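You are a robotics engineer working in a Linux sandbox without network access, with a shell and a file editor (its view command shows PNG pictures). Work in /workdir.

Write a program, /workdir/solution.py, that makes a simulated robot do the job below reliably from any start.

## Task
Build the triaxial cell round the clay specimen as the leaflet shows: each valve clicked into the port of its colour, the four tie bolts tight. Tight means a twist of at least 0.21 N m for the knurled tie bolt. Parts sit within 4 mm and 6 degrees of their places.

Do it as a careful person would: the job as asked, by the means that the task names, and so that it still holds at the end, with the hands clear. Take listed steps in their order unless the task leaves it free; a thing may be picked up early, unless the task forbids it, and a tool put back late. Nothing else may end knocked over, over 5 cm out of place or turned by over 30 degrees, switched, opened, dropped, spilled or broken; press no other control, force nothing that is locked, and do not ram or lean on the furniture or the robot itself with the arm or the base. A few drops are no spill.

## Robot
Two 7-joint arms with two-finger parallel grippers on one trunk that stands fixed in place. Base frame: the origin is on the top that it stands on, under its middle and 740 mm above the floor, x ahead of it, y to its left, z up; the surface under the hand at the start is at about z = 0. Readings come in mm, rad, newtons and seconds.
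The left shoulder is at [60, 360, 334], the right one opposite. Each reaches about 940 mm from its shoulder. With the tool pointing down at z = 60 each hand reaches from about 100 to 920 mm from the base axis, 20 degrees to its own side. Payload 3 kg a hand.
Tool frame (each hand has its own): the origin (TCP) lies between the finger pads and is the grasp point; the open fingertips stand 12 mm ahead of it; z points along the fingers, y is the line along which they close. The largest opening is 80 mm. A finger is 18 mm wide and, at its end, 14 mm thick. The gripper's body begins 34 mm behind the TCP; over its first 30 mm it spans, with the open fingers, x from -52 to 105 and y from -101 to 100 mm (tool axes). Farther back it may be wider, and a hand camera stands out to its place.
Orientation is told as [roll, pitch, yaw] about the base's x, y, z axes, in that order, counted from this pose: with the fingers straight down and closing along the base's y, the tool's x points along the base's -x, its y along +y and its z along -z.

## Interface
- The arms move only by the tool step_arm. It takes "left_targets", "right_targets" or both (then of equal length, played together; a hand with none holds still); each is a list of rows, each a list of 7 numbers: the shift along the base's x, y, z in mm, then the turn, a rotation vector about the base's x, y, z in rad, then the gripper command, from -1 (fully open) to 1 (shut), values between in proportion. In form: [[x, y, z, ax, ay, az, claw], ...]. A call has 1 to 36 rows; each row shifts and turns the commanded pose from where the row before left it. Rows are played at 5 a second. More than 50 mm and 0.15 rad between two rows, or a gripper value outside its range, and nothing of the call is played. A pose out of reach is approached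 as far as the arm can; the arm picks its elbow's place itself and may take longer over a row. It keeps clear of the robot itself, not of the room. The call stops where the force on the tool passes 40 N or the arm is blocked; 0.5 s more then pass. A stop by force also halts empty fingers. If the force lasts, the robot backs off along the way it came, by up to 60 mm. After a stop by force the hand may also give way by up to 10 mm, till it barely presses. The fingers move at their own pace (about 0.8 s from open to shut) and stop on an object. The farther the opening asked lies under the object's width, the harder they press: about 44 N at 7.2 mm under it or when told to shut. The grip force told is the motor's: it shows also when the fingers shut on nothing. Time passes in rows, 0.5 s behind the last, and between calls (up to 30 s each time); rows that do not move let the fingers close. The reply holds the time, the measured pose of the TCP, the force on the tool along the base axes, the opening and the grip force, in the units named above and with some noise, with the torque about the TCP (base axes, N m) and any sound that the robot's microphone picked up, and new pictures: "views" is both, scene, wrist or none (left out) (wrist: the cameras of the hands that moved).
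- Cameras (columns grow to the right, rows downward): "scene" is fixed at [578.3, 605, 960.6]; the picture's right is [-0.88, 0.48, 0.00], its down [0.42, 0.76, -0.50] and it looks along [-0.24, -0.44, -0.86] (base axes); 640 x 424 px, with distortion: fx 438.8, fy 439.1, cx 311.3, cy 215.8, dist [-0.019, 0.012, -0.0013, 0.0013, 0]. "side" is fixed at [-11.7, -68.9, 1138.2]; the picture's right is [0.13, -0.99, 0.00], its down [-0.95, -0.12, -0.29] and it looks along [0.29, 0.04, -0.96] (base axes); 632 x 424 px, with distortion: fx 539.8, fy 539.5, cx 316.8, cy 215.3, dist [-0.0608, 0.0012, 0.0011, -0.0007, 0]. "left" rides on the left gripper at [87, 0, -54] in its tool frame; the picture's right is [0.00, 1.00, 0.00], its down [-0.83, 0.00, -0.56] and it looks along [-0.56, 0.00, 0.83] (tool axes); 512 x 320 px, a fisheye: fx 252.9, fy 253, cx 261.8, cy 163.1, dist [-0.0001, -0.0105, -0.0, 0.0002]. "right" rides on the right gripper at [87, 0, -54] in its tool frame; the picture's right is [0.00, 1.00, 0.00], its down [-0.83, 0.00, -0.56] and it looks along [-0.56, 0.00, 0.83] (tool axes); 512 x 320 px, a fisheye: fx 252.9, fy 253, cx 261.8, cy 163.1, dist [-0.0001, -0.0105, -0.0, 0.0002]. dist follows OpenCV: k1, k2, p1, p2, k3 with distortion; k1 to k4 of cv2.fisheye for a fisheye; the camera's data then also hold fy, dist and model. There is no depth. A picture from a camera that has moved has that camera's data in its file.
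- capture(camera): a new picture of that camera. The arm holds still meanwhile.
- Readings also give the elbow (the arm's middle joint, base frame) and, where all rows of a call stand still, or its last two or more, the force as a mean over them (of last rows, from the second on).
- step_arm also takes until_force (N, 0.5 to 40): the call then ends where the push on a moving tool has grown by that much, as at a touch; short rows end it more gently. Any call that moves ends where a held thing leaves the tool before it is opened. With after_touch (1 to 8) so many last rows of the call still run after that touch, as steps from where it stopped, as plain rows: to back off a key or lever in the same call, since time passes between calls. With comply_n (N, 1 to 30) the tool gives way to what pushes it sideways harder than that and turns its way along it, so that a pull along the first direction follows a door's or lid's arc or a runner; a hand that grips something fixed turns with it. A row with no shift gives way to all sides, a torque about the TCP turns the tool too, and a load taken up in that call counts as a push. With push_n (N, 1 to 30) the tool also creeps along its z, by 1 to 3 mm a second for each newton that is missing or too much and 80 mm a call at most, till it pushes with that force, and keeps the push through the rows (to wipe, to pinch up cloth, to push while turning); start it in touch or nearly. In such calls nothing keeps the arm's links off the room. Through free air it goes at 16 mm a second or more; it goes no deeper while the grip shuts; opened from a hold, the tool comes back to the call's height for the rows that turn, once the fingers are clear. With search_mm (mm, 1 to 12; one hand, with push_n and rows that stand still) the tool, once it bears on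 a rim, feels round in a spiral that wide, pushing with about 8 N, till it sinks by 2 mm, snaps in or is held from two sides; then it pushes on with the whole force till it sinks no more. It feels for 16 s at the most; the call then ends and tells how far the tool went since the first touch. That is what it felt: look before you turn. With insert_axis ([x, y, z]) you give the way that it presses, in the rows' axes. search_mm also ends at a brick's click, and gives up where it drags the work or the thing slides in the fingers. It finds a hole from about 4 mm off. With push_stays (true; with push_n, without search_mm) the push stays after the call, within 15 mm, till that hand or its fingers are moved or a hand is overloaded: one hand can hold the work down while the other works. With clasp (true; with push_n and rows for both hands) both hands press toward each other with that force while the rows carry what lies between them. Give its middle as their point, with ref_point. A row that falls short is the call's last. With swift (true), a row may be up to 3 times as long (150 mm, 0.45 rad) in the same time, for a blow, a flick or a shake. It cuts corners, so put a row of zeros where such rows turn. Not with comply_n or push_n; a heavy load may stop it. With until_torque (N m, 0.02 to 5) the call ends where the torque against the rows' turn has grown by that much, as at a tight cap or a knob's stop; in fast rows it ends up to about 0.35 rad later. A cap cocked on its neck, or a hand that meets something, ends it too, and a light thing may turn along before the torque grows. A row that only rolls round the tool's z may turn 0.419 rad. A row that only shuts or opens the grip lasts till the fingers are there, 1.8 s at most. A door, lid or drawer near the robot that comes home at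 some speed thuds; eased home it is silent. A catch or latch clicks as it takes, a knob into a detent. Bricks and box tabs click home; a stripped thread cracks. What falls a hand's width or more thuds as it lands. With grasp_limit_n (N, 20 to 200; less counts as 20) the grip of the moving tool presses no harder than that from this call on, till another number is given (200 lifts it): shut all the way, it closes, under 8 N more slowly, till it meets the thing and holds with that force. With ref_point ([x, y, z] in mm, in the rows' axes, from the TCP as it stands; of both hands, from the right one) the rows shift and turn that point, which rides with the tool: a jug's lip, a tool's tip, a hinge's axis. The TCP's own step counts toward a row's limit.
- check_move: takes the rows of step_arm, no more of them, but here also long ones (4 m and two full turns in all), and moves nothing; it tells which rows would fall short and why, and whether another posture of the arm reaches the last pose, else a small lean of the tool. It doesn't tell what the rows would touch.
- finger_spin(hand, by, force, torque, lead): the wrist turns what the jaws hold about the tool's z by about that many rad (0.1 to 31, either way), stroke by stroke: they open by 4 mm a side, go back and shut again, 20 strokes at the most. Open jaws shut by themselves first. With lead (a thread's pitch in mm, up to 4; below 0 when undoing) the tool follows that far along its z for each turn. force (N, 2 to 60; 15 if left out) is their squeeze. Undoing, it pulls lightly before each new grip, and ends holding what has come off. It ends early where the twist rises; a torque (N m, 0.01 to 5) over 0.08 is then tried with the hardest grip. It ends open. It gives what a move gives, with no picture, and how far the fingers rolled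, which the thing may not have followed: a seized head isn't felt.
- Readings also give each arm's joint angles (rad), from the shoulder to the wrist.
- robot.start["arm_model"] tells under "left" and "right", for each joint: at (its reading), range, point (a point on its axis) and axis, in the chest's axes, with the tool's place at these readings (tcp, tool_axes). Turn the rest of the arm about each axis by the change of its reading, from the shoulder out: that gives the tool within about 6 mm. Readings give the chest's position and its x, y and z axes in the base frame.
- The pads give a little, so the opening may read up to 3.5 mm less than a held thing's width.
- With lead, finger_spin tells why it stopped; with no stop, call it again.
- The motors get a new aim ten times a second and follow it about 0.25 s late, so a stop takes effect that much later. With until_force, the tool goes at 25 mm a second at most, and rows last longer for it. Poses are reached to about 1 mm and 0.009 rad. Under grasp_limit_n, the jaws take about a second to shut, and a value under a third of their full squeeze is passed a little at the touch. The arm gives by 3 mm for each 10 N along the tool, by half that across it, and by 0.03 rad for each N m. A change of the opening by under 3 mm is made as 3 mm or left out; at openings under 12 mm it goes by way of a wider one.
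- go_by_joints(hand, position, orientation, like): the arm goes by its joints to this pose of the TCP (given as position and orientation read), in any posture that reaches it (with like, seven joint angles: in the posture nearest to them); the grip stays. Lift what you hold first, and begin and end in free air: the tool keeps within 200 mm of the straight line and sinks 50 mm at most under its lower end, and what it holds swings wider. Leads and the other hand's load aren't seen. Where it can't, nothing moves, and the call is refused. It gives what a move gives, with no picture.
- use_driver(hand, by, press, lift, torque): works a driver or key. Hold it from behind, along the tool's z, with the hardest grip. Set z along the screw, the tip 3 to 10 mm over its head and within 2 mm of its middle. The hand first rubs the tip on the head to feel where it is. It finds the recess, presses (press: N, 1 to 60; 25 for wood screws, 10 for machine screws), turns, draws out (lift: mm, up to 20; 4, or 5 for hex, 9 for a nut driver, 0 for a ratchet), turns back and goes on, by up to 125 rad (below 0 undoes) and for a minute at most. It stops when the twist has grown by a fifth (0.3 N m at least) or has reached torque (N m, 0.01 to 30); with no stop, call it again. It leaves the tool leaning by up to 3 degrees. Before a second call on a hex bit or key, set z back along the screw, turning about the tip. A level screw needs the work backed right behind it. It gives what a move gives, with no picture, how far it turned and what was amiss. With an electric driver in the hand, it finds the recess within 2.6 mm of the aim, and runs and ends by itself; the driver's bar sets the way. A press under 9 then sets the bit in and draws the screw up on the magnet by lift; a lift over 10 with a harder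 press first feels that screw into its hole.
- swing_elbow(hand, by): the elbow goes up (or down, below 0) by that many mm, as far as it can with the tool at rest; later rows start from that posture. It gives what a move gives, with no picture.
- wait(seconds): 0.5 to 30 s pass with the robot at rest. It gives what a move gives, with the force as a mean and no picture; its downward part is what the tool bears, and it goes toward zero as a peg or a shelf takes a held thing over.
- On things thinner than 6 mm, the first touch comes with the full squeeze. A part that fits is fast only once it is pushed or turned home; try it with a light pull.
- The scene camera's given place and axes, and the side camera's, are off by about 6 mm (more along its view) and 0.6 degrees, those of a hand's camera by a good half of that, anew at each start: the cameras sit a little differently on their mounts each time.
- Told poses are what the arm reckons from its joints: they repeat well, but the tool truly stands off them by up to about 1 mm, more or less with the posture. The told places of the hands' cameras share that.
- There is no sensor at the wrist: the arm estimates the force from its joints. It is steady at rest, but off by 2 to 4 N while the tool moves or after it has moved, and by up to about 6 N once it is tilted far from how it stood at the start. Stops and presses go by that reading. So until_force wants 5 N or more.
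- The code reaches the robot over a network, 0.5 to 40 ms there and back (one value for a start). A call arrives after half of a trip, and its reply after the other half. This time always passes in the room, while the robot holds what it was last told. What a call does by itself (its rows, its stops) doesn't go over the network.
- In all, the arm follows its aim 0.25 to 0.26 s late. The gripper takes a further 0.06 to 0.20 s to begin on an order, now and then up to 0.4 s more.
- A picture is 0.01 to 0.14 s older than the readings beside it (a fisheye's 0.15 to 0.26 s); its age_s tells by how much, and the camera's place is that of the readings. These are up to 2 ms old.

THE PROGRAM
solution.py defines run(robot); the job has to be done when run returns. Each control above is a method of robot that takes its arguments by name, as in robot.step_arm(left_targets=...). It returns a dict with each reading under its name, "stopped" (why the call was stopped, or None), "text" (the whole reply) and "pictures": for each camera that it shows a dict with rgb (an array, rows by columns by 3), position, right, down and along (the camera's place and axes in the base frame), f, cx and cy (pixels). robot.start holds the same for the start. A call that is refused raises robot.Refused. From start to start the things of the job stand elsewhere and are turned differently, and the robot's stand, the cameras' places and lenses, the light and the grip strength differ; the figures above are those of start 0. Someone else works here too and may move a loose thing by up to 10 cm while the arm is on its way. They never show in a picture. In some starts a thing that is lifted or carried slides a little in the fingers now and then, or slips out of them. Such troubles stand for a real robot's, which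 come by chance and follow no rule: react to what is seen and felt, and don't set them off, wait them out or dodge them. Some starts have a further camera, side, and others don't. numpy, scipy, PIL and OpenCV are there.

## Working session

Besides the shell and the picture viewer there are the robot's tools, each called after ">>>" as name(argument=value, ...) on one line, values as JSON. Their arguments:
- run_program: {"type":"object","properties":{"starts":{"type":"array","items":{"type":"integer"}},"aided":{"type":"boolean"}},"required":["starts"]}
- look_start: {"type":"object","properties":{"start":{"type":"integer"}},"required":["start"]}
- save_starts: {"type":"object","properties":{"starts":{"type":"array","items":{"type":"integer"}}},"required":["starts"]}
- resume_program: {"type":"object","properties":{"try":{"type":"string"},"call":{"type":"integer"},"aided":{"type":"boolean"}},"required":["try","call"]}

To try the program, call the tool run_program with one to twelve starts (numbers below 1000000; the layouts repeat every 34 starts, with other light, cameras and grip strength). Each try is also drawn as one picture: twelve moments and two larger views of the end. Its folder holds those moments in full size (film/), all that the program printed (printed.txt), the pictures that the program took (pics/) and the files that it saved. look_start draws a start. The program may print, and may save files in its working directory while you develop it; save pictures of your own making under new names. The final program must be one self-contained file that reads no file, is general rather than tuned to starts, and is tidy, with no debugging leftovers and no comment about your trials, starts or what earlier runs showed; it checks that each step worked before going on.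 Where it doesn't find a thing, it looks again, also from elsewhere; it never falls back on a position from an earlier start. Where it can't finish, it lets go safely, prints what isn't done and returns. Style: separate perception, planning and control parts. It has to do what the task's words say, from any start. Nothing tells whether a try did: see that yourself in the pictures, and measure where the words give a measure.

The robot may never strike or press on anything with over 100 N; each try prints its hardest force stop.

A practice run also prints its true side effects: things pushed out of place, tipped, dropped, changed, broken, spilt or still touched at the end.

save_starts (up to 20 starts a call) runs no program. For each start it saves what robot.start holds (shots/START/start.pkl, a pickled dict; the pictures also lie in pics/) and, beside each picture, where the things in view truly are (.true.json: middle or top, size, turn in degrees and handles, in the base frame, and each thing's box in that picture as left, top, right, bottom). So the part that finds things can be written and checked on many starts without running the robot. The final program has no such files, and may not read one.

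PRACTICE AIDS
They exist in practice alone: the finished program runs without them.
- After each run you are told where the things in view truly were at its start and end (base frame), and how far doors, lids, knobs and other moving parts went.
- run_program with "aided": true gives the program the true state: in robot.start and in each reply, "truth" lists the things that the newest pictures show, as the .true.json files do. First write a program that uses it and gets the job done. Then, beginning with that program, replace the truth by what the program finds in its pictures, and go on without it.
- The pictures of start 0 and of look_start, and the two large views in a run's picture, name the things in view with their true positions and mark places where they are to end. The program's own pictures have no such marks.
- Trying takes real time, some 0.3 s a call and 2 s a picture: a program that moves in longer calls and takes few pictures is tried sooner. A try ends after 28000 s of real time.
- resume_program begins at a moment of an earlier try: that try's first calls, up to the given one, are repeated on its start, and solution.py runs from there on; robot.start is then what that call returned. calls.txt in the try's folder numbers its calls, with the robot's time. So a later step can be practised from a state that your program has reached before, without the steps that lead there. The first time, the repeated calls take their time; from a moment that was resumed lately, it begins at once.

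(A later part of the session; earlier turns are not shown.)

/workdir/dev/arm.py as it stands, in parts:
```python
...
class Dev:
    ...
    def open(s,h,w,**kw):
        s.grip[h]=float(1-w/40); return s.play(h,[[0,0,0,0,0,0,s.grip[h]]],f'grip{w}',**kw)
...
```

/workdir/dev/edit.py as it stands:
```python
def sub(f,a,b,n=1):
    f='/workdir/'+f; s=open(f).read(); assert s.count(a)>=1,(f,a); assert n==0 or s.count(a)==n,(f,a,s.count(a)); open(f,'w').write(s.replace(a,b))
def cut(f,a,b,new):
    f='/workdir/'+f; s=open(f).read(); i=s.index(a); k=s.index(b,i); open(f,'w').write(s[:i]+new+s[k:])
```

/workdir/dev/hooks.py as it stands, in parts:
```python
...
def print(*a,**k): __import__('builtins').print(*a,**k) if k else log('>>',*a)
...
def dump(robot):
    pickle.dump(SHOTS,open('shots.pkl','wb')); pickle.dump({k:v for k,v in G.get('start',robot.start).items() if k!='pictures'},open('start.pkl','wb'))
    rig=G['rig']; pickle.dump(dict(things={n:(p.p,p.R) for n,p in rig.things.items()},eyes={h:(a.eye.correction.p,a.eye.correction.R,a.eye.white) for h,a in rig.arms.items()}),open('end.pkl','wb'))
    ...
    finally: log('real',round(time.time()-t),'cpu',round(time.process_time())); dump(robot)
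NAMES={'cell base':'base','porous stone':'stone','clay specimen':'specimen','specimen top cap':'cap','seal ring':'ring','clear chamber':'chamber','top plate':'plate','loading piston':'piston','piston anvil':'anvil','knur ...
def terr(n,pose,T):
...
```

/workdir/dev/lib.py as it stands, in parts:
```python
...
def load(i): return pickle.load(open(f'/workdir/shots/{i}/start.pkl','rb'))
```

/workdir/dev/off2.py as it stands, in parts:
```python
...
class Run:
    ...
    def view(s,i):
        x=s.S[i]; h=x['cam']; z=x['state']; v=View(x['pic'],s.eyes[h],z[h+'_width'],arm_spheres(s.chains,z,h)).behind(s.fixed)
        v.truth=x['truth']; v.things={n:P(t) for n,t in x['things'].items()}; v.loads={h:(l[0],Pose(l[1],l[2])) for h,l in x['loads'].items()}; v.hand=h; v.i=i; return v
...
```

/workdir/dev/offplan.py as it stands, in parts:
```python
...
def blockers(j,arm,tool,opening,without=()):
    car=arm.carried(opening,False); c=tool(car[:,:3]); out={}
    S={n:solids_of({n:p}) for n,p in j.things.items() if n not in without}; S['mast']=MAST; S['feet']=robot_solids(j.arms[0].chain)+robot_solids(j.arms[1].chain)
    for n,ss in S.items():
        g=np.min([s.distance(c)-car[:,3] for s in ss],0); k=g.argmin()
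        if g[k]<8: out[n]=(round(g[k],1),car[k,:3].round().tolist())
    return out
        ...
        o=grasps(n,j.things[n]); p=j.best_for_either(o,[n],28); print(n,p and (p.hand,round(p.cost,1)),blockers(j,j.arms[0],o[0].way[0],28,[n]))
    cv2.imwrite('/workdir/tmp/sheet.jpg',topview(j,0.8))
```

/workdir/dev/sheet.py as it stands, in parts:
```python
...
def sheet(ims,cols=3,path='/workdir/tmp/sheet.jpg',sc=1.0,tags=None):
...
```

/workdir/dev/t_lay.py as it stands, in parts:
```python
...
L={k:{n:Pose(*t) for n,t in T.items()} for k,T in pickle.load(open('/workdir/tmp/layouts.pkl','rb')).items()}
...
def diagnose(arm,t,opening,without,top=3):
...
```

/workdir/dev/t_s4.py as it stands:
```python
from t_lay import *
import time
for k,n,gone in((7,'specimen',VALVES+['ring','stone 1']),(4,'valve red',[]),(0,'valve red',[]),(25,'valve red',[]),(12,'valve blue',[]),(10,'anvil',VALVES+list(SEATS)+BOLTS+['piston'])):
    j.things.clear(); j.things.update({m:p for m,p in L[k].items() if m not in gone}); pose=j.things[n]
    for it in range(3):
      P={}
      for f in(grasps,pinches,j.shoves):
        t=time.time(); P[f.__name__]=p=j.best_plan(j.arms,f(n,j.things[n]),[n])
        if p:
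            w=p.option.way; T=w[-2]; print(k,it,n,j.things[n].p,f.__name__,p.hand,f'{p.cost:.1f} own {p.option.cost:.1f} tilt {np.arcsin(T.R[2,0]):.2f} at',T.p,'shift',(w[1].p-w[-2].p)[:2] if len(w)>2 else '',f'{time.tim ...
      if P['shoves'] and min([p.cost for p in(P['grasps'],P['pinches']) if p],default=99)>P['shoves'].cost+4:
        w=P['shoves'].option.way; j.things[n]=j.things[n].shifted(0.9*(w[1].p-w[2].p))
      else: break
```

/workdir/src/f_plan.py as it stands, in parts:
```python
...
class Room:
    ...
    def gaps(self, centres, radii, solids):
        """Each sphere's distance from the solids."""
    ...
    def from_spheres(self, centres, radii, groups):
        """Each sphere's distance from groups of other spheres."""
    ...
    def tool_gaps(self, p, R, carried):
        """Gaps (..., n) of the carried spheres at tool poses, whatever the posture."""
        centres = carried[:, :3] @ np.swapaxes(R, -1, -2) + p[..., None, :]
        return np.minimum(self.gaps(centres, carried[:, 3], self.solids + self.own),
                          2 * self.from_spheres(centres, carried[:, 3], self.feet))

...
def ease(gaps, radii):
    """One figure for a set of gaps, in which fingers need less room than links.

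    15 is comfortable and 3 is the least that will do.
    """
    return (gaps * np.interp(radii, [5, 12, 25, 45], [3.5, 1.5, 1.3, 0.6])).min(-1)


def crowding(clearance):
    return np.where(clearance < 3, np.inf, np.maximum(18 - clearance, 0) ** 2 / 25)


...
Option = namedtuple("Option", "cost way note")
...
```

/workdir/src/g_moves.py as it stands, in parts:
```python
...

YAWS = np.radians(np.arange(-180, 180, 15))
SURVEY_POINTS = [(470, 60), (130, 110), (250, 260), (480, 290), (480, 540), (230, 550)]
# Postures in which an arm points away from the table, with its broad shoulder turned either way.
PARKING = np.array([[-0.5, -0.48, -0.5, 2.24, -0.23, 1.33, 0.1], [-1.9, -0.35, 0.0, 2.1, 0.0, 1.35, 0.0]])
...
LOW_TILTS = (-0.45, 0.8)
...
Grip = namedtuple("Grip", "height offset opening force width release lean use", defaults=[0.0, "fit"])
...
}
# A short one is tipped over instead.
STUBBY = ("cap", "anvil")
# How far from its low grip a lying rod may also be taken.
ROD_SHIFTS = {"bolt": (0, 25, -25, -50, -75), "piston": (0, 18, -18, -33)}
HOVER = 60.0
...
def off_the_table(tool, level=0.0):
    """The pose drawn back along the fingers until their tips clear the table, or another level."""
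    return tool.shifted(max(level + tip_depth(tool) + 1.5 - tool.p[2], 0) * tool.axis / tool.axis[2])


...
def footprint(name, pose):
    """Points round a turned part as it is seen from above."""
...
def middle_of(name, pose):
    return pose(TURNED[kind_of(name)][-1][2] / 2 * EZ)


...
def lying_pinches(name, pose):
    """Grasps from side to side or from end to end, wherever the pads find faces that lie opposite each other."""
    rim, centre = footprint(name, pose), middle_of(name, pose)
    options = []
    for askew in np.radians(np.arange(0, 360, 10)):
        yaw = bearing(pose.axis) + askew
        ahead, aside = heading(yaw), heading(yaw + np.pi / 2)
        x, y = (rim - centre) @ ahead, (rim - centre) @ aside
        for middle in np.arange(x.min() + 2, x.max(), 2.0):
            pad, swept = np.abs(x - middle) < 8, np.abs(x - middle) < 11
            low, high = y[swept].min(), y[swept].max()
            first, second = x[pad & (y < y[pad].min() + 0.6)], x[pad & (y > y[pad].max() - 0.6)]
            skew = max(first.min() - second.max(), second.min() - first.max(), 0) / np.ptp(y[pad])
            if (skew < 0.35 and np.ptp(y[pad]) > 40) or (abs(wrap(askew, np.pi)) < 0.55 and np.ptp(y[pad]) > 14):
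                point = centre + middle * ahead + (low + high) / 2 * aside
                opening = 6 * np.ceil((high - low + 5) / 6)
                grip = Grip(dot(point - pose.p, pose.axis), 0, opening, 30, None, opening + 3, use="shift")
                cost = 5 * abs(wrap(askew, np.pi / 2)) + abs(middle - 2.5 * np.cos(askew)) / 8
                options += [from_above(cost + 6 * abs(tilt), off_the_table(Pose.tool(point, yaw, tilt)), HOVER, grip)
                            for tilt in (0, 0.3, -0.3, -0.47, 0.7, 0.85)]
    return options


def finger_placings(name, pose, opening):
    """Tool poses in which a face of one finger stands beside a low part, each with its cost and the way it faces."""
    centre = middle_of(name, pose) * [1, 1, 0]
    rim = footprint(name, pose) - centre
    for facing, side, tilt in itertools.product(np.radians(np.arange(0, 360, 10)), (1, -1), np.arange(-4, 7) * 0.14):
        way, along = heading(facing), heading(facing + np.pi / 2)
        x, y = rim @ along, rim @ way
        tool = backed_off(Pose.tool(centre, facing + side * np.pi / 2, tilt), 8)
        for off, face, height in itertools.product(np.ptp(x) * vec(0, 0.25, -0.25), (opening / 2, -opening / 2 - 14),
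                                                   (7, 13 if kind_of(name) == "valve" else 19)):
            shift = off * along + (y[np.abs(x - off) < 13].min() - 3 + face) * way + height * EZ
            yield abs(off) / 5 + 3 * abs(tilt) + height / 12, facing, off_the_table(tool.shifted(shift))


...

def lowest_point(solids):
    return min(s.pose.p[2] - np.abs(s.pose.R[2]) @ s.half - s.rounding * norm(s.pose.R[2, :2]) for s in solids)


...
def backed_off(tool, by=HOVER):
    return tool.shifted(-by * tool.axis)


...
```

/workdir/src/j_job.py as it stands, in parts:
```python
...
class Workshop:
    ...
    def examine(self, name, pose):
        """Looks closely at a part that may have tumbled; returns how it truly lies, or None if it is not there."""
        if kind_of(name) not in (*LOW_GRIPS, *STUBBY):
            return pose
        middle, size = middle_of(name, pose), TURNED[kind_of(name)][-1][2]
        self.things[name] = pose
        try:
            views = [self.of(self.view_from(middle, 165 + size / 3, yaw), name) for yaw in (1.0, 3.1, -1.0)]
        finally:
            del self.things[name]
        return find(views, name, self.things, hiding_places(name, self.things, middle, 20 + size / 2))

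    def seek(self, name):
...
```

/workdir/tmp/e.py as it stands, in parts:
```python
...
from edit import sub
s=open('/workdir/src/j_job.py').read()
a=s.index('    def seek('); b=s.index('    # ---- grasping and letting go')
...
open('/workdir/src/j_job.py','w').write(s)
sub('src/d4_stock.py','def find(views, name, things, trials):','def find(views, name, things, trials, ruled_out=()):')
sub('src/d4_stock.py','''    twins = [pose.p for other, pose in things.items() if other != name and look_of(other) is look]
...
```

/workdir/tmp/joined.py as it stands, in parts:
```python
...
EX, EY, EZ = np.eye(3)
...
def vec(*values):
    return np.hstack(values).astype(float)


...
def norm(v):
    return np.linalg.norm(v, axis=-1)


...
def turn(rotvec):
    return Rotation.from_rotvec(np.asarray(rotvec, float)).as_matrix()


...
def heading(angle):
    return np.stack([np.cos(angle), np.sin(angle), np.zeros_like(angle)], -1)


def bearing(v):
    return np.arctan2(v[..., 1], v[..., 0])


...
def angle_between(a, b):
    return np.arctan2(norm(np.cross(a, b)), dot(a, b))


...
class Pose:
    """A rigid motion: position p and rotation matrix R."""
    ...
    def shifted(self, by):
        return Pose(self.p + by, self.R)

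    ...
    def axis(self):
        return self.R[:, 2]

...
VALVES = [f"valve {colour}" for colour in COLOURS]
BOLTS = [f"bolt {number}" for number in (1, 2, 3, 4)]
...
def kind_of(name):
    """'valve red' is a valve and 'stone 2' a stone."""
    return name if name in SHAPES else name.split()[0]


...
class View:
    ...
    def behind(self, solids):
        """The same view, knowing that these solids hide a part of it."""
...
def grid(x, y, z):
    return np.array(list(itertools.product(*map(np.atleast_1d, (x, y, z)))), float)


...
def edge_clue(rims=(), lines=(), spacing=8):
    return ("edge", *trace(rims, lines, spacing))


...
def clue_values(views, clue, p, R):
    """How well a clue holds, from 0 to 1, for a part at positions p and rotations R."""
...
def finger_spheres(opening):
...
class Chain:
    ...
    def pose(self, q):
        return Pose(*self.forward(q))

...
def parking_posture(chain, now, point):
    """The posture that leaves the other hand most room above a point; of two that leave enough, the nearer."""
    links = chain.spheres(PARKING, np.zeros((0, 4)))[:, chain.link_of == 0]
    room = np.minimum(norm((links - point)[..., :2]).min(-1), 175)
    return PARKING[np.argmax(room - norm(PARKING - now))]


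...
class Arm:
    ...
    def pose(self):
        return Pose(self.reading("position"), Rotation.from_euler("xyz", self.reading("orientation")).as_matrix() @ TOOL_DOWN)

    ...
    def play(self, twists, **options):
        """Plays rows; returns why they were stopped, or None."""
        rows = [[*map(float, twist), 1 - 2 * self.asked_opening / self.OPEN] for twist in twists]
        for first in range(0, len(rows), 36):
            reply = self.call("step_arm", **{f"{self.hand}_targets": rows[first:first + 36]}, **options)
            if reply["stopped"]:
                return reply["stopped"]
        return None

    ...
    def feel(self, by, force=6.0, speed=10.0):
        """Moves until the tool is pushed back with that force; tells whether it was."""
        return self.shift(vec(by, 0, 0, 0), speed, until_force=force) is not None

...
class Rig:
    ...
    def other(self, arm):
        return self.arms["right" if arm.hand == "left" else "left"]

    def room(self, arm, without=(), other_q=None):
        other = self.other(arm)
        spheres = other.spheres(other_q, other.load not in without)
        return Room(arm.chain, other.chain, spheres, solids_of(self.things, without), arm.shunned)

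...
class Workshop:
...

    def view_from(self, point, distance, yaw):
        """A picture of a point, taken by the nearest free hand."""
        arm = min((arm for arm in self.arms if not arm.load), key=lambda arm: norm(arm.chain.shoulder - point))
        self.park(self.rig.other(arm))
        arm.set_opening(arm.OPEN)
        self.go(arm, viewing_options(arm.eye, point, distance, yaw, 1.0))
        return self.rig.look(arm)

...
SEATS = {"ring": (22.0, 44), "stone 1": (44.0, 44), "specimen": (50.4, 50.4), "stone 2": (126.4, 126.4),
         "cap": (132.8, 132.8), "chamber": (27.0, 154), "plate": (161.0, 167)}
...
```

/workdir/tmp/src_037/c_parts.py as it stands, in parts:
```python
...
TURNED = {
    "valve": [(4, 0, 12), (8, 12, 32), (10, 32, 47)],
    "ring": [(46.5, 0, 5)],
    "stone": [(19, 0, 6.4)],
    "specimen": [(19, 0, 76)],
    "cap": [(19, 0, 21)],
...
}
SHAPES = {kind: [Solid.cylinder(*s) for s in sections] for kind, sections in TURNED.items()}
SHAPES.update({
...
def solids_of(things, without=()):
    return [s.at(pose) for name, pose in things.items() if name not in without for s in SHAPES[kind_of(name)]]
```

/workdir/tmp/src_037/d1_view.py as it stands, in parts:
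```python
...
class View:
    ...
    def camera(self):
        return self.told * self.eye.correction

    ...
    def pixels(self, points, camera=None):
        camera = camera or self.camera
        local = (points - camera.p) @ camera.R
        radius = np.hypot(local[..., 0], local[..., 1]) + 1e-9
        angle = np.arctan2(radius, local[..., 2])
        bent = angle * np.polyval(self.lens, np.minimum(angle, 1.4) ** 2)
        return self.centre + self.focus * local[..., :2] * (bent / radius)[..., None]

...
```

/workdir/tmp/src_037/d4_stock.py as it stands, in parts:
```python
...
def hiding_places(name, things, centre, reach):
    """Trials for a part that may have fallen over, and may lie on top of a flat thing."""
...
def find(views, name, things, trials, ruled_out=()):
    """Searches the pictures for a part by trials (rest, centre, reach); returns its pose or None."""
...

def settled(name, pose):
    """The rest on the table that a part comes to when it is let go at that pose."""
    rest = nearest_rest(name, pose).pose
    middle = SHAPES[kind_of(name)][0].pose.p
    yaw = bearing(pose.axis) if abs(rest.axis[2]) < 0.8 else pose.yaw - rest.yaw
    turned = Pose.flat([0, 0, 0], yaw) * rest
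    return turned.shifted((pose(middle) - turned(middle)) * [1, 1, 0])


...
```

```bash
cd /workdir; python3 - <<'E'
import sys,re; sys.path.insert(0,'dev')
from edit import *
G='src/g_moves.py'; F='src/f_plan.py'
cut(G,'def finger_placings','def lowest_point','''def tightness(room, spots, radius):
    """How hard it would be to grasp a low part of that radius at each of some spots on the table."""
    tilts = (0.0, *LOW_TILTS)
    carried = np.vstack([room.chain.hand, finger_spheres(2 * radius + 12)])
    R = np.array([Pose.tool(EZ, yaw, tilt).R for yaw in YAWS[::2] for tilt in tilts])
    cost = np.minimum(crowding(ease(room.tool_gaps(spots[:, None] + 16 * EZ, R, carried), carried[:, 3])), 20)
    return np.sort(cost + 6 * np.abs(np.tile(tilts, len(R) // 3)))[:, :6].mean(1)


def finger_placings(name, pose, opening):
    """Tool poses in which a face of one finger stands beside a low part, each with its cost and the way it faces."""
    centre = middle_of(name, pose) * [1, 1, 0]
    rim = footprint(name, pose) - centre
    for facing, side, tilt in itertools.product(range(len(FINE_YAWS)), (1, -1), np.arange(-4, 7) * 0.14):
        way, along = heading(FINE_YAWS[facing] + vec(0, np.pi / 2))
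        x, y = rim @ along, rim @ way
        tool = backed_off(Pose.tool(centre, bearing(side * along), tilt), 8)
        for off, face, height in itertools.product(np.ptp(x) * vec(0, 0.25, -0.25), (opening / 2, -opening / 2 - 14),
                                                   (7, 13 if kind_of(name) == "valve" else 19)):
            shift = off * along + (y[np.abs(x - off) < 13].min() - 3 + face) * way + height * EZ
            yield abs(off) / 5 + 3 * abs(tilt) + height / 12, facing, off_the_table(tool.shifted(shift))


def shoves(room, name, pose, count=1200):
    """Ways to push a low part along the table with one finger of the open hand, to where there is more room."""
    if kind_of(name) not in ("valve", *STUBBY) or pose.p[2] > 25:
        return []
    grip, distances = Grip(0, 0, 80, 0, None, 80), vec(30, 50, 75)
    carried = np.vstack([room.chain.hand, finger_spheres(grip.opening)])
    shifts = (heading(FINE_YAWS)[:, None] * distances[:, None]).reshape(-1, 3)
    ends = middle_of(name, pose) * [1, 1, 0] + shifts
    free = np.minimum.accumulate(room.gaps(ends + 12 * EZ, 14, room.solids + room.own).reshape(-1, 3), 1).ravel() > 0
    outcome = np.where(free, tightness(room, ends, 12) + norm(shifts) / 60, np.inf)
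    placings = list(finger_placings(name, pose, grip.opening))
    p, R = map(np.array, zip(*((tool.p, tool.R) for *_, tool in placings)))
    crowded = crowding(ease(room.tool_gaps(p, R, carried), carried[:, 3]))
    options = []
    for k in np.argsort(crowded + [cost for cost, *_ in placings])[:min(count, np.isfinite(crowded).sum())]:
        cost, facing, start = placings[k]
        skews = angle_between(shifts, heading(FINE_YAWS[facing]))
        tried = np.flatnonzero(skews < 0.4)
        costs = cost + outcome[tried] + 3 * skews[tried]
        costs[ease(room.tool_gaps(start.p + shifts[tried], start.R, carried), carried[:, 3]) < 3] = np.inf
        if np.isfinite(costs.min()):
            end = start.shifted(shifts[tried[costs.argmin()]])
            options.append(Option(costs.min(), [end.shifted(HOVER * EZ), end, start, start.shifted(HOVER * EZ)], grip))
    return options


''')
sub(G,'''YAWS = np.radians(np.arange(-180, 180, 15))
''','''YAWS = np.radians(np.arange(-180, 180, 15))
FINE_YAWS = np.radians(np.arange(-180, 180, 10))
''')
sub(G,'for askew in np.radians(np.arange(0, 360, 10)):','for askew in FINE_YAWS:')
E
cd dev; python3 t_s4.py 2>&1 | cut -c1-260
cat > t_s5.py <<'E'
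from t_lay import *
n='anvil'; j.things.clear(); j.things.update({m:p for m,p in L[10].items() if m not in VALVES+list(SEATS)+BOLTS+['piston']}); print(j.things['bolt rack'](grid((-125,125),(-30,30),0)))
arm=j.arms[0]; room=j.rig.room(arm,[n],PARKING[0]); car=arm.carried(80,False)
P=list(finger_placings(n,j.things[n],80)); e=np.array([ease(room.tool_gaps(t.p,t.R,car),car[:,3]) for *_,t in P])
for i in np.argsort(-e)[:8]:
    t=P[i][2]; print(e[i].round(1),np.degrees(FINE_YAWS[P[i][1]]).round(),t.p,np.arcsin(t.R[2,0]).round(2),blockers(j,arm,t,80,[n]),room.from_spheres(t(car[:,:3]),car[:,3],room.feet).min().round(1))
E
python3 t_s5.py | cut -c1-200
```

```text
7 0 specimen [179.47 352.17   0.  ] pinches right 6.6 own 6.0 tilt 1.00 at [184.34 350.87  67.24] shift  1s
4 0 valve red [ 228.01 -296.2     7.21] pinches right 15.0 own 10.6 tilt 0.85 at [ 230.3  -306.06   16.18] shift  3s
4 0 valve red [ 228.01 -296.2     7.21] shoves right 23.8 own 21.1 tilt 0.00 at [ 284.5  -305.11   15.  ] shift [-29.54   5.21] 6s
0 0 valve red [ 144.65 -302.06    7.21] shoves left 10.2 own 8.3 tilt -0.28 at [ 172.57 -258.12   20.69] shift [-25.65  70.48] 3s
0 1 valve red [ 121.56 -238.63    7.21] pinches left 1.4 own 0.6 tilt 0.00 at [ 146.24 -220.16   13.5 ] shift  8s
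0 1 valve red [ 121.56 -238.63    7.21] shoves left 2.2 own 1.4 tilt 0.00 at [ 126.44 -200.59   15.  ] shift [-25.   43.3] 8s
25 0 valve red [ 120.48 -459.73    7.21] pinches right 13.2 own 6.9 tilt 0.85 at [ 150.59 -466.18   16.18] shift  3s
25 0 valve red [ 120.48 -459.73    7.21] shoves right 11.2 own 6.8 tilt -0.42 at [ 155.48 -471.77   16.13] shift [-13.02 -73.86] 5s
12 0 valve blue [ 183.93 -407.02    7.21] pinches right 18.8 own 6.8 tilt -0.47 at [ 186.45 -401.29   16.27] shift  3s
12 0 valve blue [ 183.93 -407.02    7.21] shoves left 29.4 own 21.3 tilt -0.42 at [ 195.49 -304.18   16.13] shift [  5.21 -29.54] 2s
[[ 210.32 -361.44    0.  ]
 [ 212.28 -301.48    0.  ]
 [ 460.18 -369.62    0.  ]
 [ 462.15 -309.66    0.  ]]
15.5 100.0 [ 192.27 -430.28   26.69] -0.28 {'bolt rack': (np.float64(6.6), [12.0, -69.0, -42.0])} 6.2
8.3 100.0 [ 186.91 -431.22   26.3 ] -0.42 {'bolt rack': (np.float64(3.5), [12.0, -69.0, -42.0])} 6.8
7.5 110.0 [ 203.66 -425.65   26.69] -0.28 {'bolt rack': (np.float64(5.3), [92.0, -4.0, -60.0])} 1.9
6.9 90.0 [ 174.81 -432.86   26.3 ] -0.42 {'bolt rack': (np.float64(3.5), [12.0, -81.0, -42.0])} 2.3
5.6 110.0 [ 198.55 -427.51   26.3 ] -0.42 {'bolt rack': (np.float64(2.4), [12.0, -56.0, -42.0])} 2.6
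3.8 100.0 [ 181.32 -432.21   16.13] -0.42 {'bolt rack': (np.float64(2.9), [0.0, -62.0, -58.0])} 1.9
3.5 100.0 [ 186.11 -431.36   15.52] -0.28 {'bolt rack': (np.float64(4.7), [12.0, -69.0, -42.0])} 0.7
2.8 100.0 [ 181.49 -432.18   25.78] -0.56 {'bolt rack': (np.float64(1.2), [12.0, -69.0, -42.0])} 7.4
```

```bash
cd /workdir/dev; cat >> t_s5.py <<'E'
O=j.shoves(n,j.things[n]); print(len(O))
for o in O:
    print(round(o.cost,1),o.way[2].p,o.way[1].p-o.way[2].p)
    for a in j.arms:
        j.parked[j.rig.other(a).hand]=parking_posture(j.rig.other(a).chain,PARKING[0],o.way[0].p)
        for t in o.way: print('    ',a.hand,diagnose(a,t,80,[n],1))
E
python3 t_s5.py | tail -n +13 | cut -c1-200 | head -30
```

```text
0
```

```bash
cd /workdir/dev; cat >> t_s5.py <<'E'
t=P[e.argmax()][2]
for b in (70,80,90,100,110,120):
    s=30*heading(np.radians(b)); T=t.shifted(s); print(b,ease(room.tool_gaps(T.p,T.R,car),car[:,3]).round(1),blockers(j,arm,T,80,[n]),room.from_spheres(T(car[:,:3]),car[:,3],room.feet).min().round(1),room.gaps(j.things[n].p+s+12*EZ*np.ones((1,3)),14,room.solids+room.own))
for a in j.arms:
    j.parked[j.rig.other(a).hand]=parking_posture(j.rig.other(a).chain,PARKING[0],t.p)
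    print('    ',a.hand,diagnose(a,t,80,[n],2))
E
python3 t_s5.py | tail -n +14 | cut -c1-250 | head -30
```

```text
70 -0.4 {'bolt rack': (np.float64(-0.2), [92.0, -4.0, -60.0])} 6.9 [15.37]
80 -1.8 {'bolt rack': (np.float64(-1.3), [92.0, -4.0, -60.0])} 1.7 [20.46]
90 -9.8 {'bolt rack': (np.float64(-1.5), [92.0, -4.0, -60.0])} -3.3 [25.69]
100 -23.7 {'bolt rack': (np.float64(-1.0), [92.0, -4.0, -60.0])} -8.1 [23.63]
110 -36.1 {'bolt rack': (np.float64(0.3), [92.0, -4.0, -60.0])} -12.3 [18.4]
120 -46.4 {'bolt rack': (np.float64(2.4), [92.0, -4.0, -60.0])} -15.8 [13.27]
     left no posture
     right ['sl0.16 e16 link7 r9 at[ 203. -358.   64.] q[-2.7 -0.5  2.2  2.9 -2.1 -0.3 -1.7]', 'sl0.12 e16 link7 r9 at[ 203. -358.   64.] q[-2.7 -0.5  2.2  2.9 -2.2 -0.3 -1.6]']
```

```bash
cd /workdir/dev; cat > t_stub.py <<'E'
from off2 import *
# close views of anvils and caps after drops, with their true tilt
import glob
tiles={'anvil':[],'cap':[]}; sets=[]
for d in sorted(glob.glob('/workdir/runs/037_*')):
    r=Run(d.split('/')[-1]); idx=[i for i,x in enumerate(r.S) if x['tag']=='view_from']
    for i in idx:
        x=r.S[i]
        for n,tn in(('anvil','piston anvil'),('cap','specimen top cap')):
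            if n in x['things'] and x['truth']:
                t=[t for t in x['truth'] if t['name']==tn]
                if not t: continue
                t=t[0]; v=r.view(i); c=vec(t['centre']); px=v.pixels(c[None])[0]
                if norm(v.camera.p-c)<260 and norm(px-(256,160))<25:
                    sets.append((d.split('/')[-1],i,n,t['tilt'],t['centre'],t['yaw']))
                    crop=cv2.getRectSubPix(x['pic']['rgb'],(80,80),tuple(map(float,px))); crop=cv2.resize(crop,None,fx=2,fy=2,interpolation=cv2.INTER_CUBIC)[...,::-1].copy()
                    cv2.putText(crop,f"{d[-2:]}#{i} {t['tilt']:.0f}",(2,12),0,0.45,(0,0,255)); tiles[n].append((t['tilt'],crop))
pickle.dump(sets,open('/workdir/tmp/stub.pkl','wb'))
from collections import Counter
print(Counter((s[2],round(s[3]/45)) for s in sets))
rows=[]
for n in tiles:
    for k in(0,2,4):
        L=[c for t,c in tiles[n] if round(t/45)==k]
        if L: L=[L[i] for i in np.linspace(0,len(L)-1,7).astype(int)]; rows.append(np.hstack(L))
cv2.imwrite('/workdir/tmp/sheet.jpg',np.vstack(rows))
E
python3 t_stub.py; sed -n '/def layer/,/def sees/p' ../src/d1_view.py | head -60; grep -n "PAINTS" -A16 ../src/d1_view.py | head -40
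```

```text
Counter({('anvil', 0): 14, ('cap', 0): 9, ('anvil', 2): 3, ('anvil', 4): 3})
    def layer(self, name):
        """The picture balanced to a grey table, or a measure taken of that."""
        if name not in self.layers:
            self.layers[name] = self._make_layer(name).astype(np.float32)
        return self.layers[name]

    def _make_layer(self, name):
        if name == "balanced":
            image = self.rgb / self.eye.white
            grey = self.clear & (np.ptp(image, axis=-1) < 0.12 * image.max(-1))
            return image / np.percentile(image[grey] if grey.any() else image, 60)
        if name == "contrast":
            red, green, blue = np.moveaxis(np.sqrt(self.layer("balanced") + 0.05), -1, 0)
            return cv2.GaussianBlur(np.dstack([(red + green + blue) / 1.5, 1.5 * (red - green), red + green - 2 * blue]), None, 0.7)
        if name == "grain":
            dx, dy = (cv2.Sobel(self.layer("contrast"), -1, *order, scale=1 / 8) for order in ((1, 0), (0, 1)))
            tensor = cv2.GaussianBlur(np.dstack([dot(dx, dx) - dot(dy, dy), 2 * dot(dx, dy), dot(dx, dx) + dot(dy, dy)]), None, 0.8)
            return tensor[..., :2] / (tensor[..., 2:] + 0.025 ** 2)
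        if name == "edgy":
            return norm(self.layer("grain"))
        if name == "hsv":
            return cv2.cvtColor(cv2.GaussianBlur(self.layer("balanced"), None, 0.7), cv2.COLOR_RGB2HSV)
        hue, saturation, value = np.moveaxis(self.layer("hsv"), -1, 0)
        measures = ((hue + 60) % 360 - 60, saturation, value)
        match = 1.0
        for measure, (low, high), soft in zip(measures, PAINTS[name], (4, 0.07, 0.15)):
            match = match * ramp(measure, low - soft, low) * ramp(measure, high + soft, high)
        return match


class Eye:
    """A hand's camera: where it is said to sit on the tool, and how far off that is."""

    def __init__(self):
        self.mounts = []
        self.correction, self.calibrated = Pose(), False
        self.white = np.ones(3)

    def note(self, tool, picture):
        self.mounts.append(tool.inverse() * told_camera(picture))
        turns = Rotation.from_matrix([m.R for m in self.mounts])
        self.mount = Pose(np.mean([m.p for m in self.mounts], 0), turns.mean().as_matrix())


18:PAINTS = {
19-    "red": ((-10, 13), (0.35, 2), (0.2, 9)),
20-    "brown": ((17, 27), (0.42, 2), (0.15, 9)),
21-    "wood": ((29, 37), (0.28, 0.62), (0.3, 9)),
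22-    "yellow": ((41, 56), (0.35, 2), (0.25, 9)),
23-    "green": ((110, 155), (0.28, 2), (0.2, 9)),
24-    "blue": ((208, 232), (0.4, 2), (0.2, 9)),
25-    "cream": ((35, 68), (0.09, 0.24), (0.9, 9)),
26-    "paper": ((30, 90), (0.08, 0.3), (0.45, 9)),
27-    "dark": ((-400, 400), (-1, 0.3), (-1, 0.62)),
28-    "grey": ((-400, 400), (-1, 0.12), (0.65, 9)),
29-}
30-
31-
32-def gripper_blocks(opening):
33-    """The parts of a gripper that its own camera sees, as x, y, z ranges in the tool frame."""
34-    blocks = [((-54, 23), vec(y, y + 26), (-60, -32)) for y in range(-104, 104, 26)]
--
153:        for measure, (low, high), soft in zip(measures, PAINTS[name], (4, 0.07, 0.15)):
154-            match = match * ramp(measure, low - soft, low) * ramp(measure, high + soft, high)
155-        return match
156-
157-
158-class Eye:
159-    """A hand's camera: where it is said to sit on the tool, and how far off that is."""
160-
161-    def __init__(self):
162-        self.mounts = []
163-        self.correction, self.calibrated = Pose(), False
164-        self.white = np.ones(3)
165-
166-    def note(self, tool, picture):
167-        self.mounts.append(tool.inverse() * told_camera(picture))
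168-        turns = Rotation.from_matrix([m.R for m in self.mounts])
169-        self.mount = Pose(np.mean([m.p for m in self.mounts], 0), turns.mean().as_matrix())
```

View /workdir/tmp/sheet.jpg

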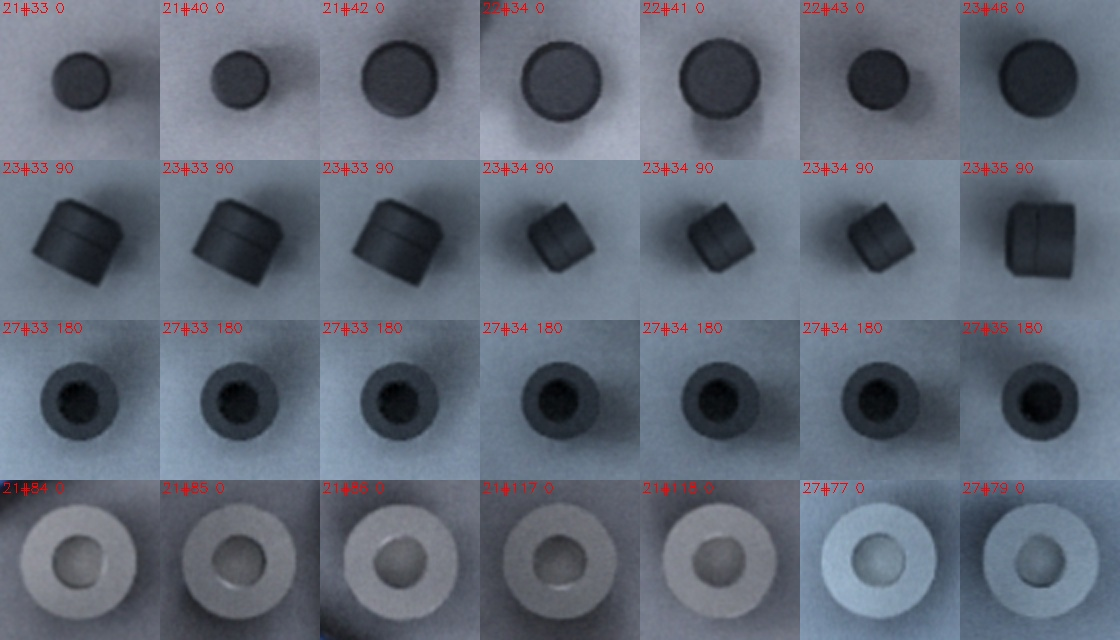

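```bash
cd /workdir; python3 - <<'E'
import sys,re; sys.path.insert(0,'dev')
from edit import *
sub('src/c_parts.py','''SHAPES = {kind: [Solid''','''# The short ones, with the radius of the hole in one of their faces, and whether that is the upper face.
STUBBY = {"cap": (8.85, True), "anvil": (7.0, False)}
SHAPES = {kind: [Solid''')
sub('src/g_moves.py','''# A short one is tipped over instead.
STUBBY = ("cap", "anvil")
''','')
sub('src/d4_stock.py','''def settled(name, pose):''','''def right_way_up(views, name, pose):
    """Tells by the hole in one face of a short part whether it stands upright or on its head; returns that pose."""
    (radius, on_top), size = STUBBY[name], TURNED[name][0][2]
    top = pose(size / 2 * EZ) + size / 2 * EZ
    shows = clue_values(views, edge_clue([(radius, 0)], spacing=3), top[None], np.eye(3)[None])[0] > 0.25
    return Pose(top - size * EZ) if shows == on_top else Pose(top, turn(EY * np.pi))


def settled(name, pose):''')
sub('src/j_job.py','''        return find(views, name, self.things, hiding_places(name, self.things, middle, 20 + size / 2))
''','''        pose = find(views, name, self.things, hiding_places(name, self.things, middle, 20 + size / 2))
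        return right_way_up(views, name, pose) if pose and name in STUBBY and abs(pose.axis[2]) > 0.8 else pose
''')
E
cd dev; cat > t_stub2.py <<'E'
from off2 import *
S=pickle.load(open('/workdir/tmp/stub.pkl','rb')); groups={}
for d,i,n,tilt,c,yaw in S: groups.setdefault((d,n,tilt,tuple(c)),[]).append(i)
for (d,n,tilt,c),I in groups.items():
    r=Run(d); I=I[:3]; V=[r.view(i) for i in I]; T={k:p for k,p in V[0].things.items() if k!=n}; V=[v.behind(solids_of(T)) for v in V]
    pose=find(V,n,T,hiding_places(n,T,vec(c),31))
    if not pose: print(d,n,tilt,I,None); continue
    size=TURNED[n][0][2]; top=pose(size/2*EZ)+size/2*EZ
    print(d,n,tilt,I,pose.axis,(middle_of(n,pose)-c).round(1),[clue_values(V,edge_clue([(rad,0)],spacing=3),top[None],np.eye(3)[None])[0].round(2) for rad in(6,6.5,7,7.5,8.85)],right_way_up(V,n,pose).axis[2])
E
python3 t_stub2.py | sed 's/np.float64//g'
```

```text
037_start21 anvil 0 [33, 35] [ 0. -0. -1.] [-0.4  0.4  0. ] [(0.01), (0.03), (0.02), (0.03), (0.4)] 1.0
037_start21 anvil 0 [40, 41, 42] [ 0.  0. -1.] [-0.3  0.1  0. ] [(0.01), (0.03), (0.05), (0.08), (0.44)] 1.0
037_start21 cap 0 [84, 85, 86] [ 0.  0. -1.] [ 0.6  0.  -0.5] [(0.26), (0.38), (0.55), (0.68), (0.81)] 1.0
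037_start21 cap 0 [116, 117, 118] [ 0. -0. -1.] [-0.1  0.3 -0.5] [(0.2), (0.33), (0.47), (0.63), (0.79)] 1.0
037_start22 anvil 0 [33, 34, 35] [ 0. -0. -1.] [0.1 0.7 0. ] [(0.0), (-0.01), (-0.02), (0.01), (0.48)] 1.0
037_start22 anvil 0 [41, 42, 43] [ 0. -0. -1.] [-0.3  0.   0. ] [(-0.01), (-0.01), (-0.01), (0.01), (0.34)] 1.0
037_start23 anvil 90 [33, 34, 35] [-0.86 -0.51  0.  ] [0.2 0.1 0. ] [(-0.17), (-0.15), (-0.07), (-0.01), (0.14)] 1.0
037_start23 anvil 0 [44, 45, 46] [ 0. -0. -1.] [-0.6  0.1  0. ] [(0.02), (0.02), (0.02), (0.03), (0.35)] 1.0
037_start27 anvil 180 [33, 34, 35] [ 0.  0. -1.] [0.3 0.4 0. ] [(0.79), (0.85), (0.88), (0.87), (0.45)] -1.0
037_start27 cap 0 [77, 78, 79] [ 0. -0. -1.] [ 0.4 -0.  -0.5] [(0.34), (0.46), (0.58), (0.67), (0.83)] 1.0
```

```bash
cd /workdir; sed -i 's/\[0\] > 0.25$/[0] > 0.4/' src/d4_stock.py; grep -n "== stack\|== fit_piston\|== fit_anvil" runs/036_start27/log.txt; grep -E "around (stone|specimen|cap|chamber|plate|base)" runs/036_start27/log.txt | awk -F'[][]' '$2>480 && $2<900' | cut -c1-130 | head -50; python3 - <<'E'
import pickle,glob
for d in sorted(glob.glob('/workdir/runs/03[16]_*')):
    try: T=pickle.load(open(d+'/truth_end.pkl','rb'))
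    except Exception: continue
    g={}
    for t in T: g.setdefault(t['name'],t)
    if 'loading piston' in g and g['loading piston']['centre'][2]>150:
        print(d[-12:],*[f"{n.split()[-1]} {g[n]['centre']}" for n in('clay specimen','specimen top cap','clear chamber','top plate','loading piston') if n in g])
E
```

```text
132:[ 490.3] == stack ring
154:[ 530.9] == stack stone 1
188:[ 599.0] == stack specimen
207:[ 633.7] == stack stone 2
228:[ 675.4] == stack cap
247:[ 716.5] == stack chamber
268:[ 757.1] == stack plate
626:[1660.0] == fit_piston piston
648:[1704.2] == fit_anvil anvil
[ 519.5]    around base #55 q0.97 n158 moved [ 0.1 -0.   0. ] err [ 0.1  0.3 -0. ] tilt 0.0/0 yaw 0.4
[ 521.5]    around base #56 q0.92 n155 moved [-0.1  0.3  0. ] err [-0.1  0.5 -0. ] tilt 0.0/0 yaw 0.5
[ 530.9]    around base #57 q0.92 n226 moved [-0.  -0.3  0. ] err [-0.1  0.3 -0. ] tilt 0.0/0 yaw 0.4
[ 543.9]    around stone 1 #58 q0.96 n112 moved [ 1.2 -1.5  0. ] err [ 0.8 -1.2  0.2] tilt 0.0/0
[ 562.5]    around stone 1 #59 q0.93 n107 moved [-0.5  0.8  0. ] err [ 0.3 -0.3  0.2] tilt 0.0/0
[ 575.5]    around stone 1 #60 q0.93 n89 moved [-0.4  0.2  0. ] err [-0.1 -0.1  0.2] tilt 0.0/0
[ 588.3]    around base #61 q0.89 n227 moved [0. 0. 0.] err [-0.1  0.4 -0. ] tilt 0.0/0 yaw 0.3
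[ 590.4]    around base #62 q0.88 n251 moved [-0.   0.1  0. ] err [-0.1  0.5 -0. ] tilt 0.0/0 yaw 0.2
[ 599.0]    around base #63 q0.92 n273 moved [-0.  -0.1  0. ] err [-0.1  0.4 -0. ] tilt 0.0/0 yaw 0.2
[ 599.0]    around stone 1 #63 q0.89 n109 moved [-0.1  0.2  0. ] err [ 0.3 -0.4  0.2] tilt 0.0/0
[ 613.0]    around specimen #64 q1.00 n128 moved [ 1.1 -1.5  0. ] err [ 1.  -1.2 -0. ] tilt 0.0/0
[ 624.7]    around base #65 q0.94 n210 moved [ 0.4 -0.5  0. ] err [ 0.3  0.1 -0. ] tilt 0.0/0 yaw -0.0
[ 626.7]    around base #66 q0.92 n212 moved [ 0.  -0.1  0. ] err [ 0.4 -0.  -0. ] tilt 0.0/0 yaw -0.1
[ 633.7]    around base #67 q0.95 n209 moved [0.1 0.2 0. ] err [ 0.4  0.1 -0. ] tilt 0.0/0 yaw 0.0
[ 633.7]    around specimen #67 q0.96 n154 moved [-0.8  0.2  0. ] err [ 0.9 -1.1  0.4] tilt 0.0/0
[ 648.0]    around stone 2 #68 q0.93 n89 moved [ 0.1 -1.   0. ] err [ 0.1 -0.1  0.2] tilt 0.0/0
[ 665.7]    around base #69 q0.96 n189 moved [-0.4  0.9  0. ] err [-0.   0.9 -0. ] tilt 0.0/0 yaw 0.4
[ 667.7]    around base #70 q0.94 n193 moved [-0.2 -0.4  0. ] err [-0.2  0.5 -0. ] tilt 0.0/0 yaw 0.5
[ 675.4]    around base #71 q0.96 n200 moved [-0.1  0.   0. ] err [-0.3  0.5 -0. ] tilt 0.0/0 yaw 0.5
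[ 675.4]    around stone 2 #71 q0.96 n110 moved [-0.1  0.   0. ] err [ 0.5 -0.7 -0.4] tilt 0.0/0
[ 690.2]    around cap #72 q0.80 n134 moved [ 0.7 -0.9  0. ] err [ 0.5 -0.6 -0.5] tilt 0.0/0
[ 706.2]    around base #73 q0.97 n194 moved [ 0.2 -0.   0. ] err [-0.1  0.5 -0. ] tilt 0.0/0 yaw 0.5
[ 708.2]    around base #74 q0.95 n187 moved [0.2 0.  0. ] err [ 0.1  0.5 -0. ] tilt 0.0/0 yaw 0.5
[ 716.5]    around base #75 q0.95 n185 moved [-0.2 -0.1  0. ] err [-0.1  0.4 -0. ] tilt 0.0/0 yaw 0.5
[ 716.5]    around cap #75 q0.85 n168 moved [ 0.4 -0.3  0. ] err [ 0.4 -0.6  0.3] tilt 0.0/0
[ 724.2]    around chamber #76 q0.77 n591 moved [-0.5 -0.6  0. ] err [0.2 0.3 0. ] tilt 0.0/0
[ 735.7]    around base #77 q0.93 n152 moved [ 0.3 -0.   0. ] err [ 0.2  0.4 -0. ] tilt 0.0/0 yaw 0.5
[ 739.9]    around base #78 q0.95 n162 moved [ 0. -0.  0.] err [ 0.2  0.5 -0. ] tilt 0.0/0 yaw 0.4
[ 757.1]    around base #79 q0.96 n156 moved [0.1 0.1 0. ] err [ 0.3  0.5 -0. ] tilt 0.0/0 yaw 0.5
[ 757.1]    around chamber #79 q0.70 n410 moved [-0.2 -0.1  0. ] err [ 0.3  0.6 -0. ] tilt 0.0/0
[ 763.2]    around plate #80 q0.92 n358 moved [-0.3 -0.6  0. ] err [ 0.5  0.3 -0. ] tilt 0.0/0 yaw -0.4
[ 774.7]    around base #81 q1.00 n165 moved [-0.4  0.   0. ] err [-0.   0.6 -0. ] tilt 0.0/0 yaw 0.4
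[ 776.7]    around base #82 q1.00 n168 moved [0. 0. 0.] err [-0.   0.6 -0. ] tilt 0.0/0 yaw 0.5
[ 783.8]    around plate #83 q0.90 n344 moved [-0.3  0.1  0. ] err [-0.5 -0.3  0. ] tilt 0.0/0 yaw 0.2
[ 803.1]    around plate #85 q0.89 n196 moved [0.1 0.4 0. ] err [-0.4  0.1  0. ] tilt 0.0/0 yaw 0.1
[ 808.0]    around plate #86 q0.91 n201 moved [ 0.2 -0.2  0. ] err [-0.2 -0.1  0. ] tilt 0.0/0 yaw 0.2
[ 856.8]    around plate #88 q0.77 n197 moved [ 0.2 -0.1  0. ] err [-0.  -0.2  0. ] tilt 0.0/0 yaw 0.2
[ 860.2]    around plate #89 q0.76 n206 moved [-0.6  0.1  0. ] err [-0.7 -0.1  0. ] tilt 0.0/0 yaw 0.3
/031_start15 specimen [304.0, 138.0, 88.0] cap [303.0, 137.0, 143.0] chamber [302.0, 138.0, 97.0] plate [302.0, 138.0, 184.0] piston [302.0, 138.0, 206.0]
/031_start16 specimen [338.0, 115.0, 88.0] cap [338.0, 115.0, 143.0] chamber [339.0, 115.0, 97.0] plate [339.0, 114.0, 184.0] piston [339.0, 114.0, 206.0]
/031_start19 specimen [350.0, 34.0, 88.0] cap [351.0, 34.0, 143.0] chamber [350.0, 33.0, 97.0] plate [349.0, 34.0, 184.0] piston [349.0, 34.0, 206.0]
/031_start20 specimen [323.0, -157.0, 88.0] cap [321.0, -156.0, 143.0] chamber [322.0, -157.0, 97.0] plate [321.0, -158.0, 184.0] piston [321.0, -157.0, 206.0]
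s/031_start9 specimen [291.0, 144.0, 88.0] cap [290.0, 143.0, 143.0] chamber [290.0, 144.0, 97.0] plate [290.0, 144.0, 184.0] piston [289.0, 144.0, 206.0]
/036_start21 specimen [292.0, 64.0, 88.0] cap [292.0, 66.0, 143.0] chamber [290.0, 65.0, 97.0] plate [291.0, 65.0, 184.0] piston [291.0, 65.0, 206.0]
/036_start22 specimen [340.0, 143.0, 88.0] cap [341.0, 143.0, 143.0] chamber [339.0, 144.0, 97.0] plate [339.0, 144.0, 184.0] piston [338.0, 144.0, 206.0]
/036_start23 specimen [317.0, -13.0, 88.0] cap [316.0, -12.0, 143.0] chamber [318.0, -13.0, 97.0] plate [317.0, -13.0, 184.0] piston [317.0, -12.0, 206.0]
/036_start26 specimen [419.0, 65.0, 88.0] cap [421.0, 64.0, 143.0] chamber [420.0, 65.0, 97.0] plate [421.0, 64.0, 184.0] piston [420.0, 65.0, 206.0]
/036_start27 specimen [401.0, 173.0, 88.0] cap [401.0, 173.0, 143.0] chamber [401.0, 172.0, 97.0] plate [400.0, 172.0, 184.0] piston [400.0, 172.0, 209.0]
/036_start29 specimen [201.0, 32.0, 88.0] cap [201.0, 31.0, 143.0] chamber [201.0, 32.0, 97.0] plate [202.0, 32.0, 184.0] piston [202.0, 31.0, 206.0]
```

```bash
cd /workdir; sed -n 626,648p runs/036_start27/log.txt | sed 's/step_arm //; s/until_force/uf/; s/  */ /g' | cut -c1-170; for s in 21 22 23 26 29; do awk '/== fit_piston/{f=1} /== fit_anvil|== seek/{f=0} f' runs/036_start$s/log.txt | grep -E "gauge|lower|uf|until" | tail -2 | sed 's/step_arm //; s/  */ /g' | cut -c1-170; done; sed -n '/def fit_piston/,/def fit_anvil/p' src/k_steps.py | head -5 >/dev/null; grep -n "step_arm" runs/036_start27/calls.txt | awk '{print}' | grep -E " 16(9[0-9])\.| 170[0-4]\." | cut -c1-150
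```

```text
[1660.0] == fit_piston piston
[1660.0] best_for_either left cost 1.7 own 1.2
[1660.0] best_for_either ('piston', 'left cost 1.7 own 1.2')
[1660.0] best_for_either left cost 1.7 own 1.2
[1660.0] best_for_either ('piston', 'left cost 1.7 own 1.2')
[1668.0] around piston #108 q0.67 n69 moved [ 0.9 -1.3 0. ] err [ 0.8 0. -0.5] tilt 0.0/0
[1673.4] {'uf': 9} L p=[175.4, -199.3, 111.7] F=[0.7, -1.3, -0.6] Tz=0.04 w=28.3 g=0.0 
[1674.5] {'grasp_limit_n': 200} L p=[175.4, -199.3, 111.8] F=[0.7, -1.4, -0.3] Tz=0.04 w=11.9 g=41.6 
[1681.6] held piston #109 q0.92 n84 moved [-0.02 -0.15 -0.03 0.02 -0. -0. ] err [0.5 0.8 0.2] tilt 0.2/0 before err [0.6 0.8 0.2] tilt 0.2/0
[1681.6] around plate #109 q0.78 n158 moved [0.1 1.2 0. ] err [0.5 0.4 0. ] tilt 0.0/0 yaw 0.5
[1681.6] measure refit base #109 q1.00 n10 moved [-0.1 -0.2 0. ] err [-0.2 0.4 0. ] tilt 0.0/0 yaw -0.2
[1683.7] held piston #110 q0.90 n84 moved [-0.02 0.05 -0.02 -0.03 -0. 0. ] err [ 0.3 0.4 -0.7] tilt 0.4/0 before err [ 0.3 0.4 -0.7] tilt 0.4/0
[1683.7] around plate #110 q0.80 n159 moved [-0. -0.1 0. ] err [0.5 0.3 0. ] tilt 0.0/0 yaw 0.2
[1683.7] measure refit base #110 q0.99 n23 moved [-0.2 -0.2 0. ] err [-0.3 0.4 0. ] tilt 0.0/0 yaw -0.3
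[1687.9] {'uf': 7} L p=[411.3, 172.3, 312.5] F=[1.0, -1.0, 0.8] Tz=0.12 w=11.9 g=40.6 @ 13 (left hand): touch
[1687.9] lower short -0.1 end off [ 0. -0.3 -0.1] end [411.6 172. 206.9]
[1688.6] gauge 0.4 held [ 16.07 -0.09 104.78]
[1691.4] {'uf': 6.0} L p=[399.9, 172.5, 307.1] F=[1.0, -0.8, 0.0] Tz=0.13 w=11.9 g=40.9 
[1691.4] lower short 0.6 end off [-0.4 -0.2 0.6] end [400.1 172.1 201.1]
[1691.4] dab in at [-0.39 -0.2 0. ]
[1697.7] {'uf': 6} L p=[399.5, 172.4, 258.3] F=[5.6, -0.9, -1.3] Tz=0.1 w=11.9 g=41.4 @ 4 (left hand): touch
[1697.7] lower short 3.8 end off [ 0.3 -0. 3.8] end [400.6 172.4 152.3]
[1704.2] == fit_anvil anvil
[1802.1] {'until_force': 6} L p=[291.3, 65.8, 254.4] F=[5.4, 0.5, -1.7] Tz=-0.01 w=12.0 g=36.5 @ 13 (left hand): touch
[1802.1] lower short -0.3 end off [ 0.2 -0.3 -0.3] end [291.6 65.2 148.2]
[1752.5] {'until_force': 6} L p=[338.6, 144.0, 254.8] F=[-0.3, -0.8, -1.8] Tz=0.19 w=12.0 g=34.6 @ 13 (left hand): touch
[1752.5] lower short -0.3 end off [ 0.4 -0.2 -0.3] end [338.9 144.1 148.2]
[1781.6] {'until_force': 6} L p=[317.1, -11.7, 253.5] F=[2.3, 0.1, -0.4] Tz=0.02 w=11.8 g=44.2 @ 12 (left hand): touch
[1781.6] lower short -0.4 end off [ 0.3 0.3 -0.4] end [317. -11.7 148.1]
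[1995.7] {'until_force': 6} L p=[419.5, 64.8, 253.9] F=[1.9, -0.2, 3.0] Tz=0.06 w=12.0 g=43.5 @ 13 (left hand): touch
[1995.7] lower short -0.7 end off [ 0. 0.1 -0.7] end [420. 64.7 147.8]
[1783.7] {'until_force': 6} L p=[201.5, 30.4, 255.1] F=[0.9, 1.7, -1.5] Tz=-0.02 w=12.0 g=42.9 head pan, tilt: [-0.148, 1.1] | | @ 13 (left hand): touch
[1783.7] lower short -0.3 end off [ 0.2 -0.2 -0.3] end [201.5 30.6 148.2]
1275:1275 1691.4 s step_arm
1276:1276 1692.9 s step_arm
1277:1277 1695.1 s step_arm
1278:1278 1696.4 s step_arm
1279:1279 1697.7 s step_arm
1280:1280 1699.0 s step_arm
1281:1281 1700.3 s step_arm
1282:1282 1701.6 s step_arm
1283:1283 1703.5 s step_arm
1284:1284 1704.2 s step_arm
```

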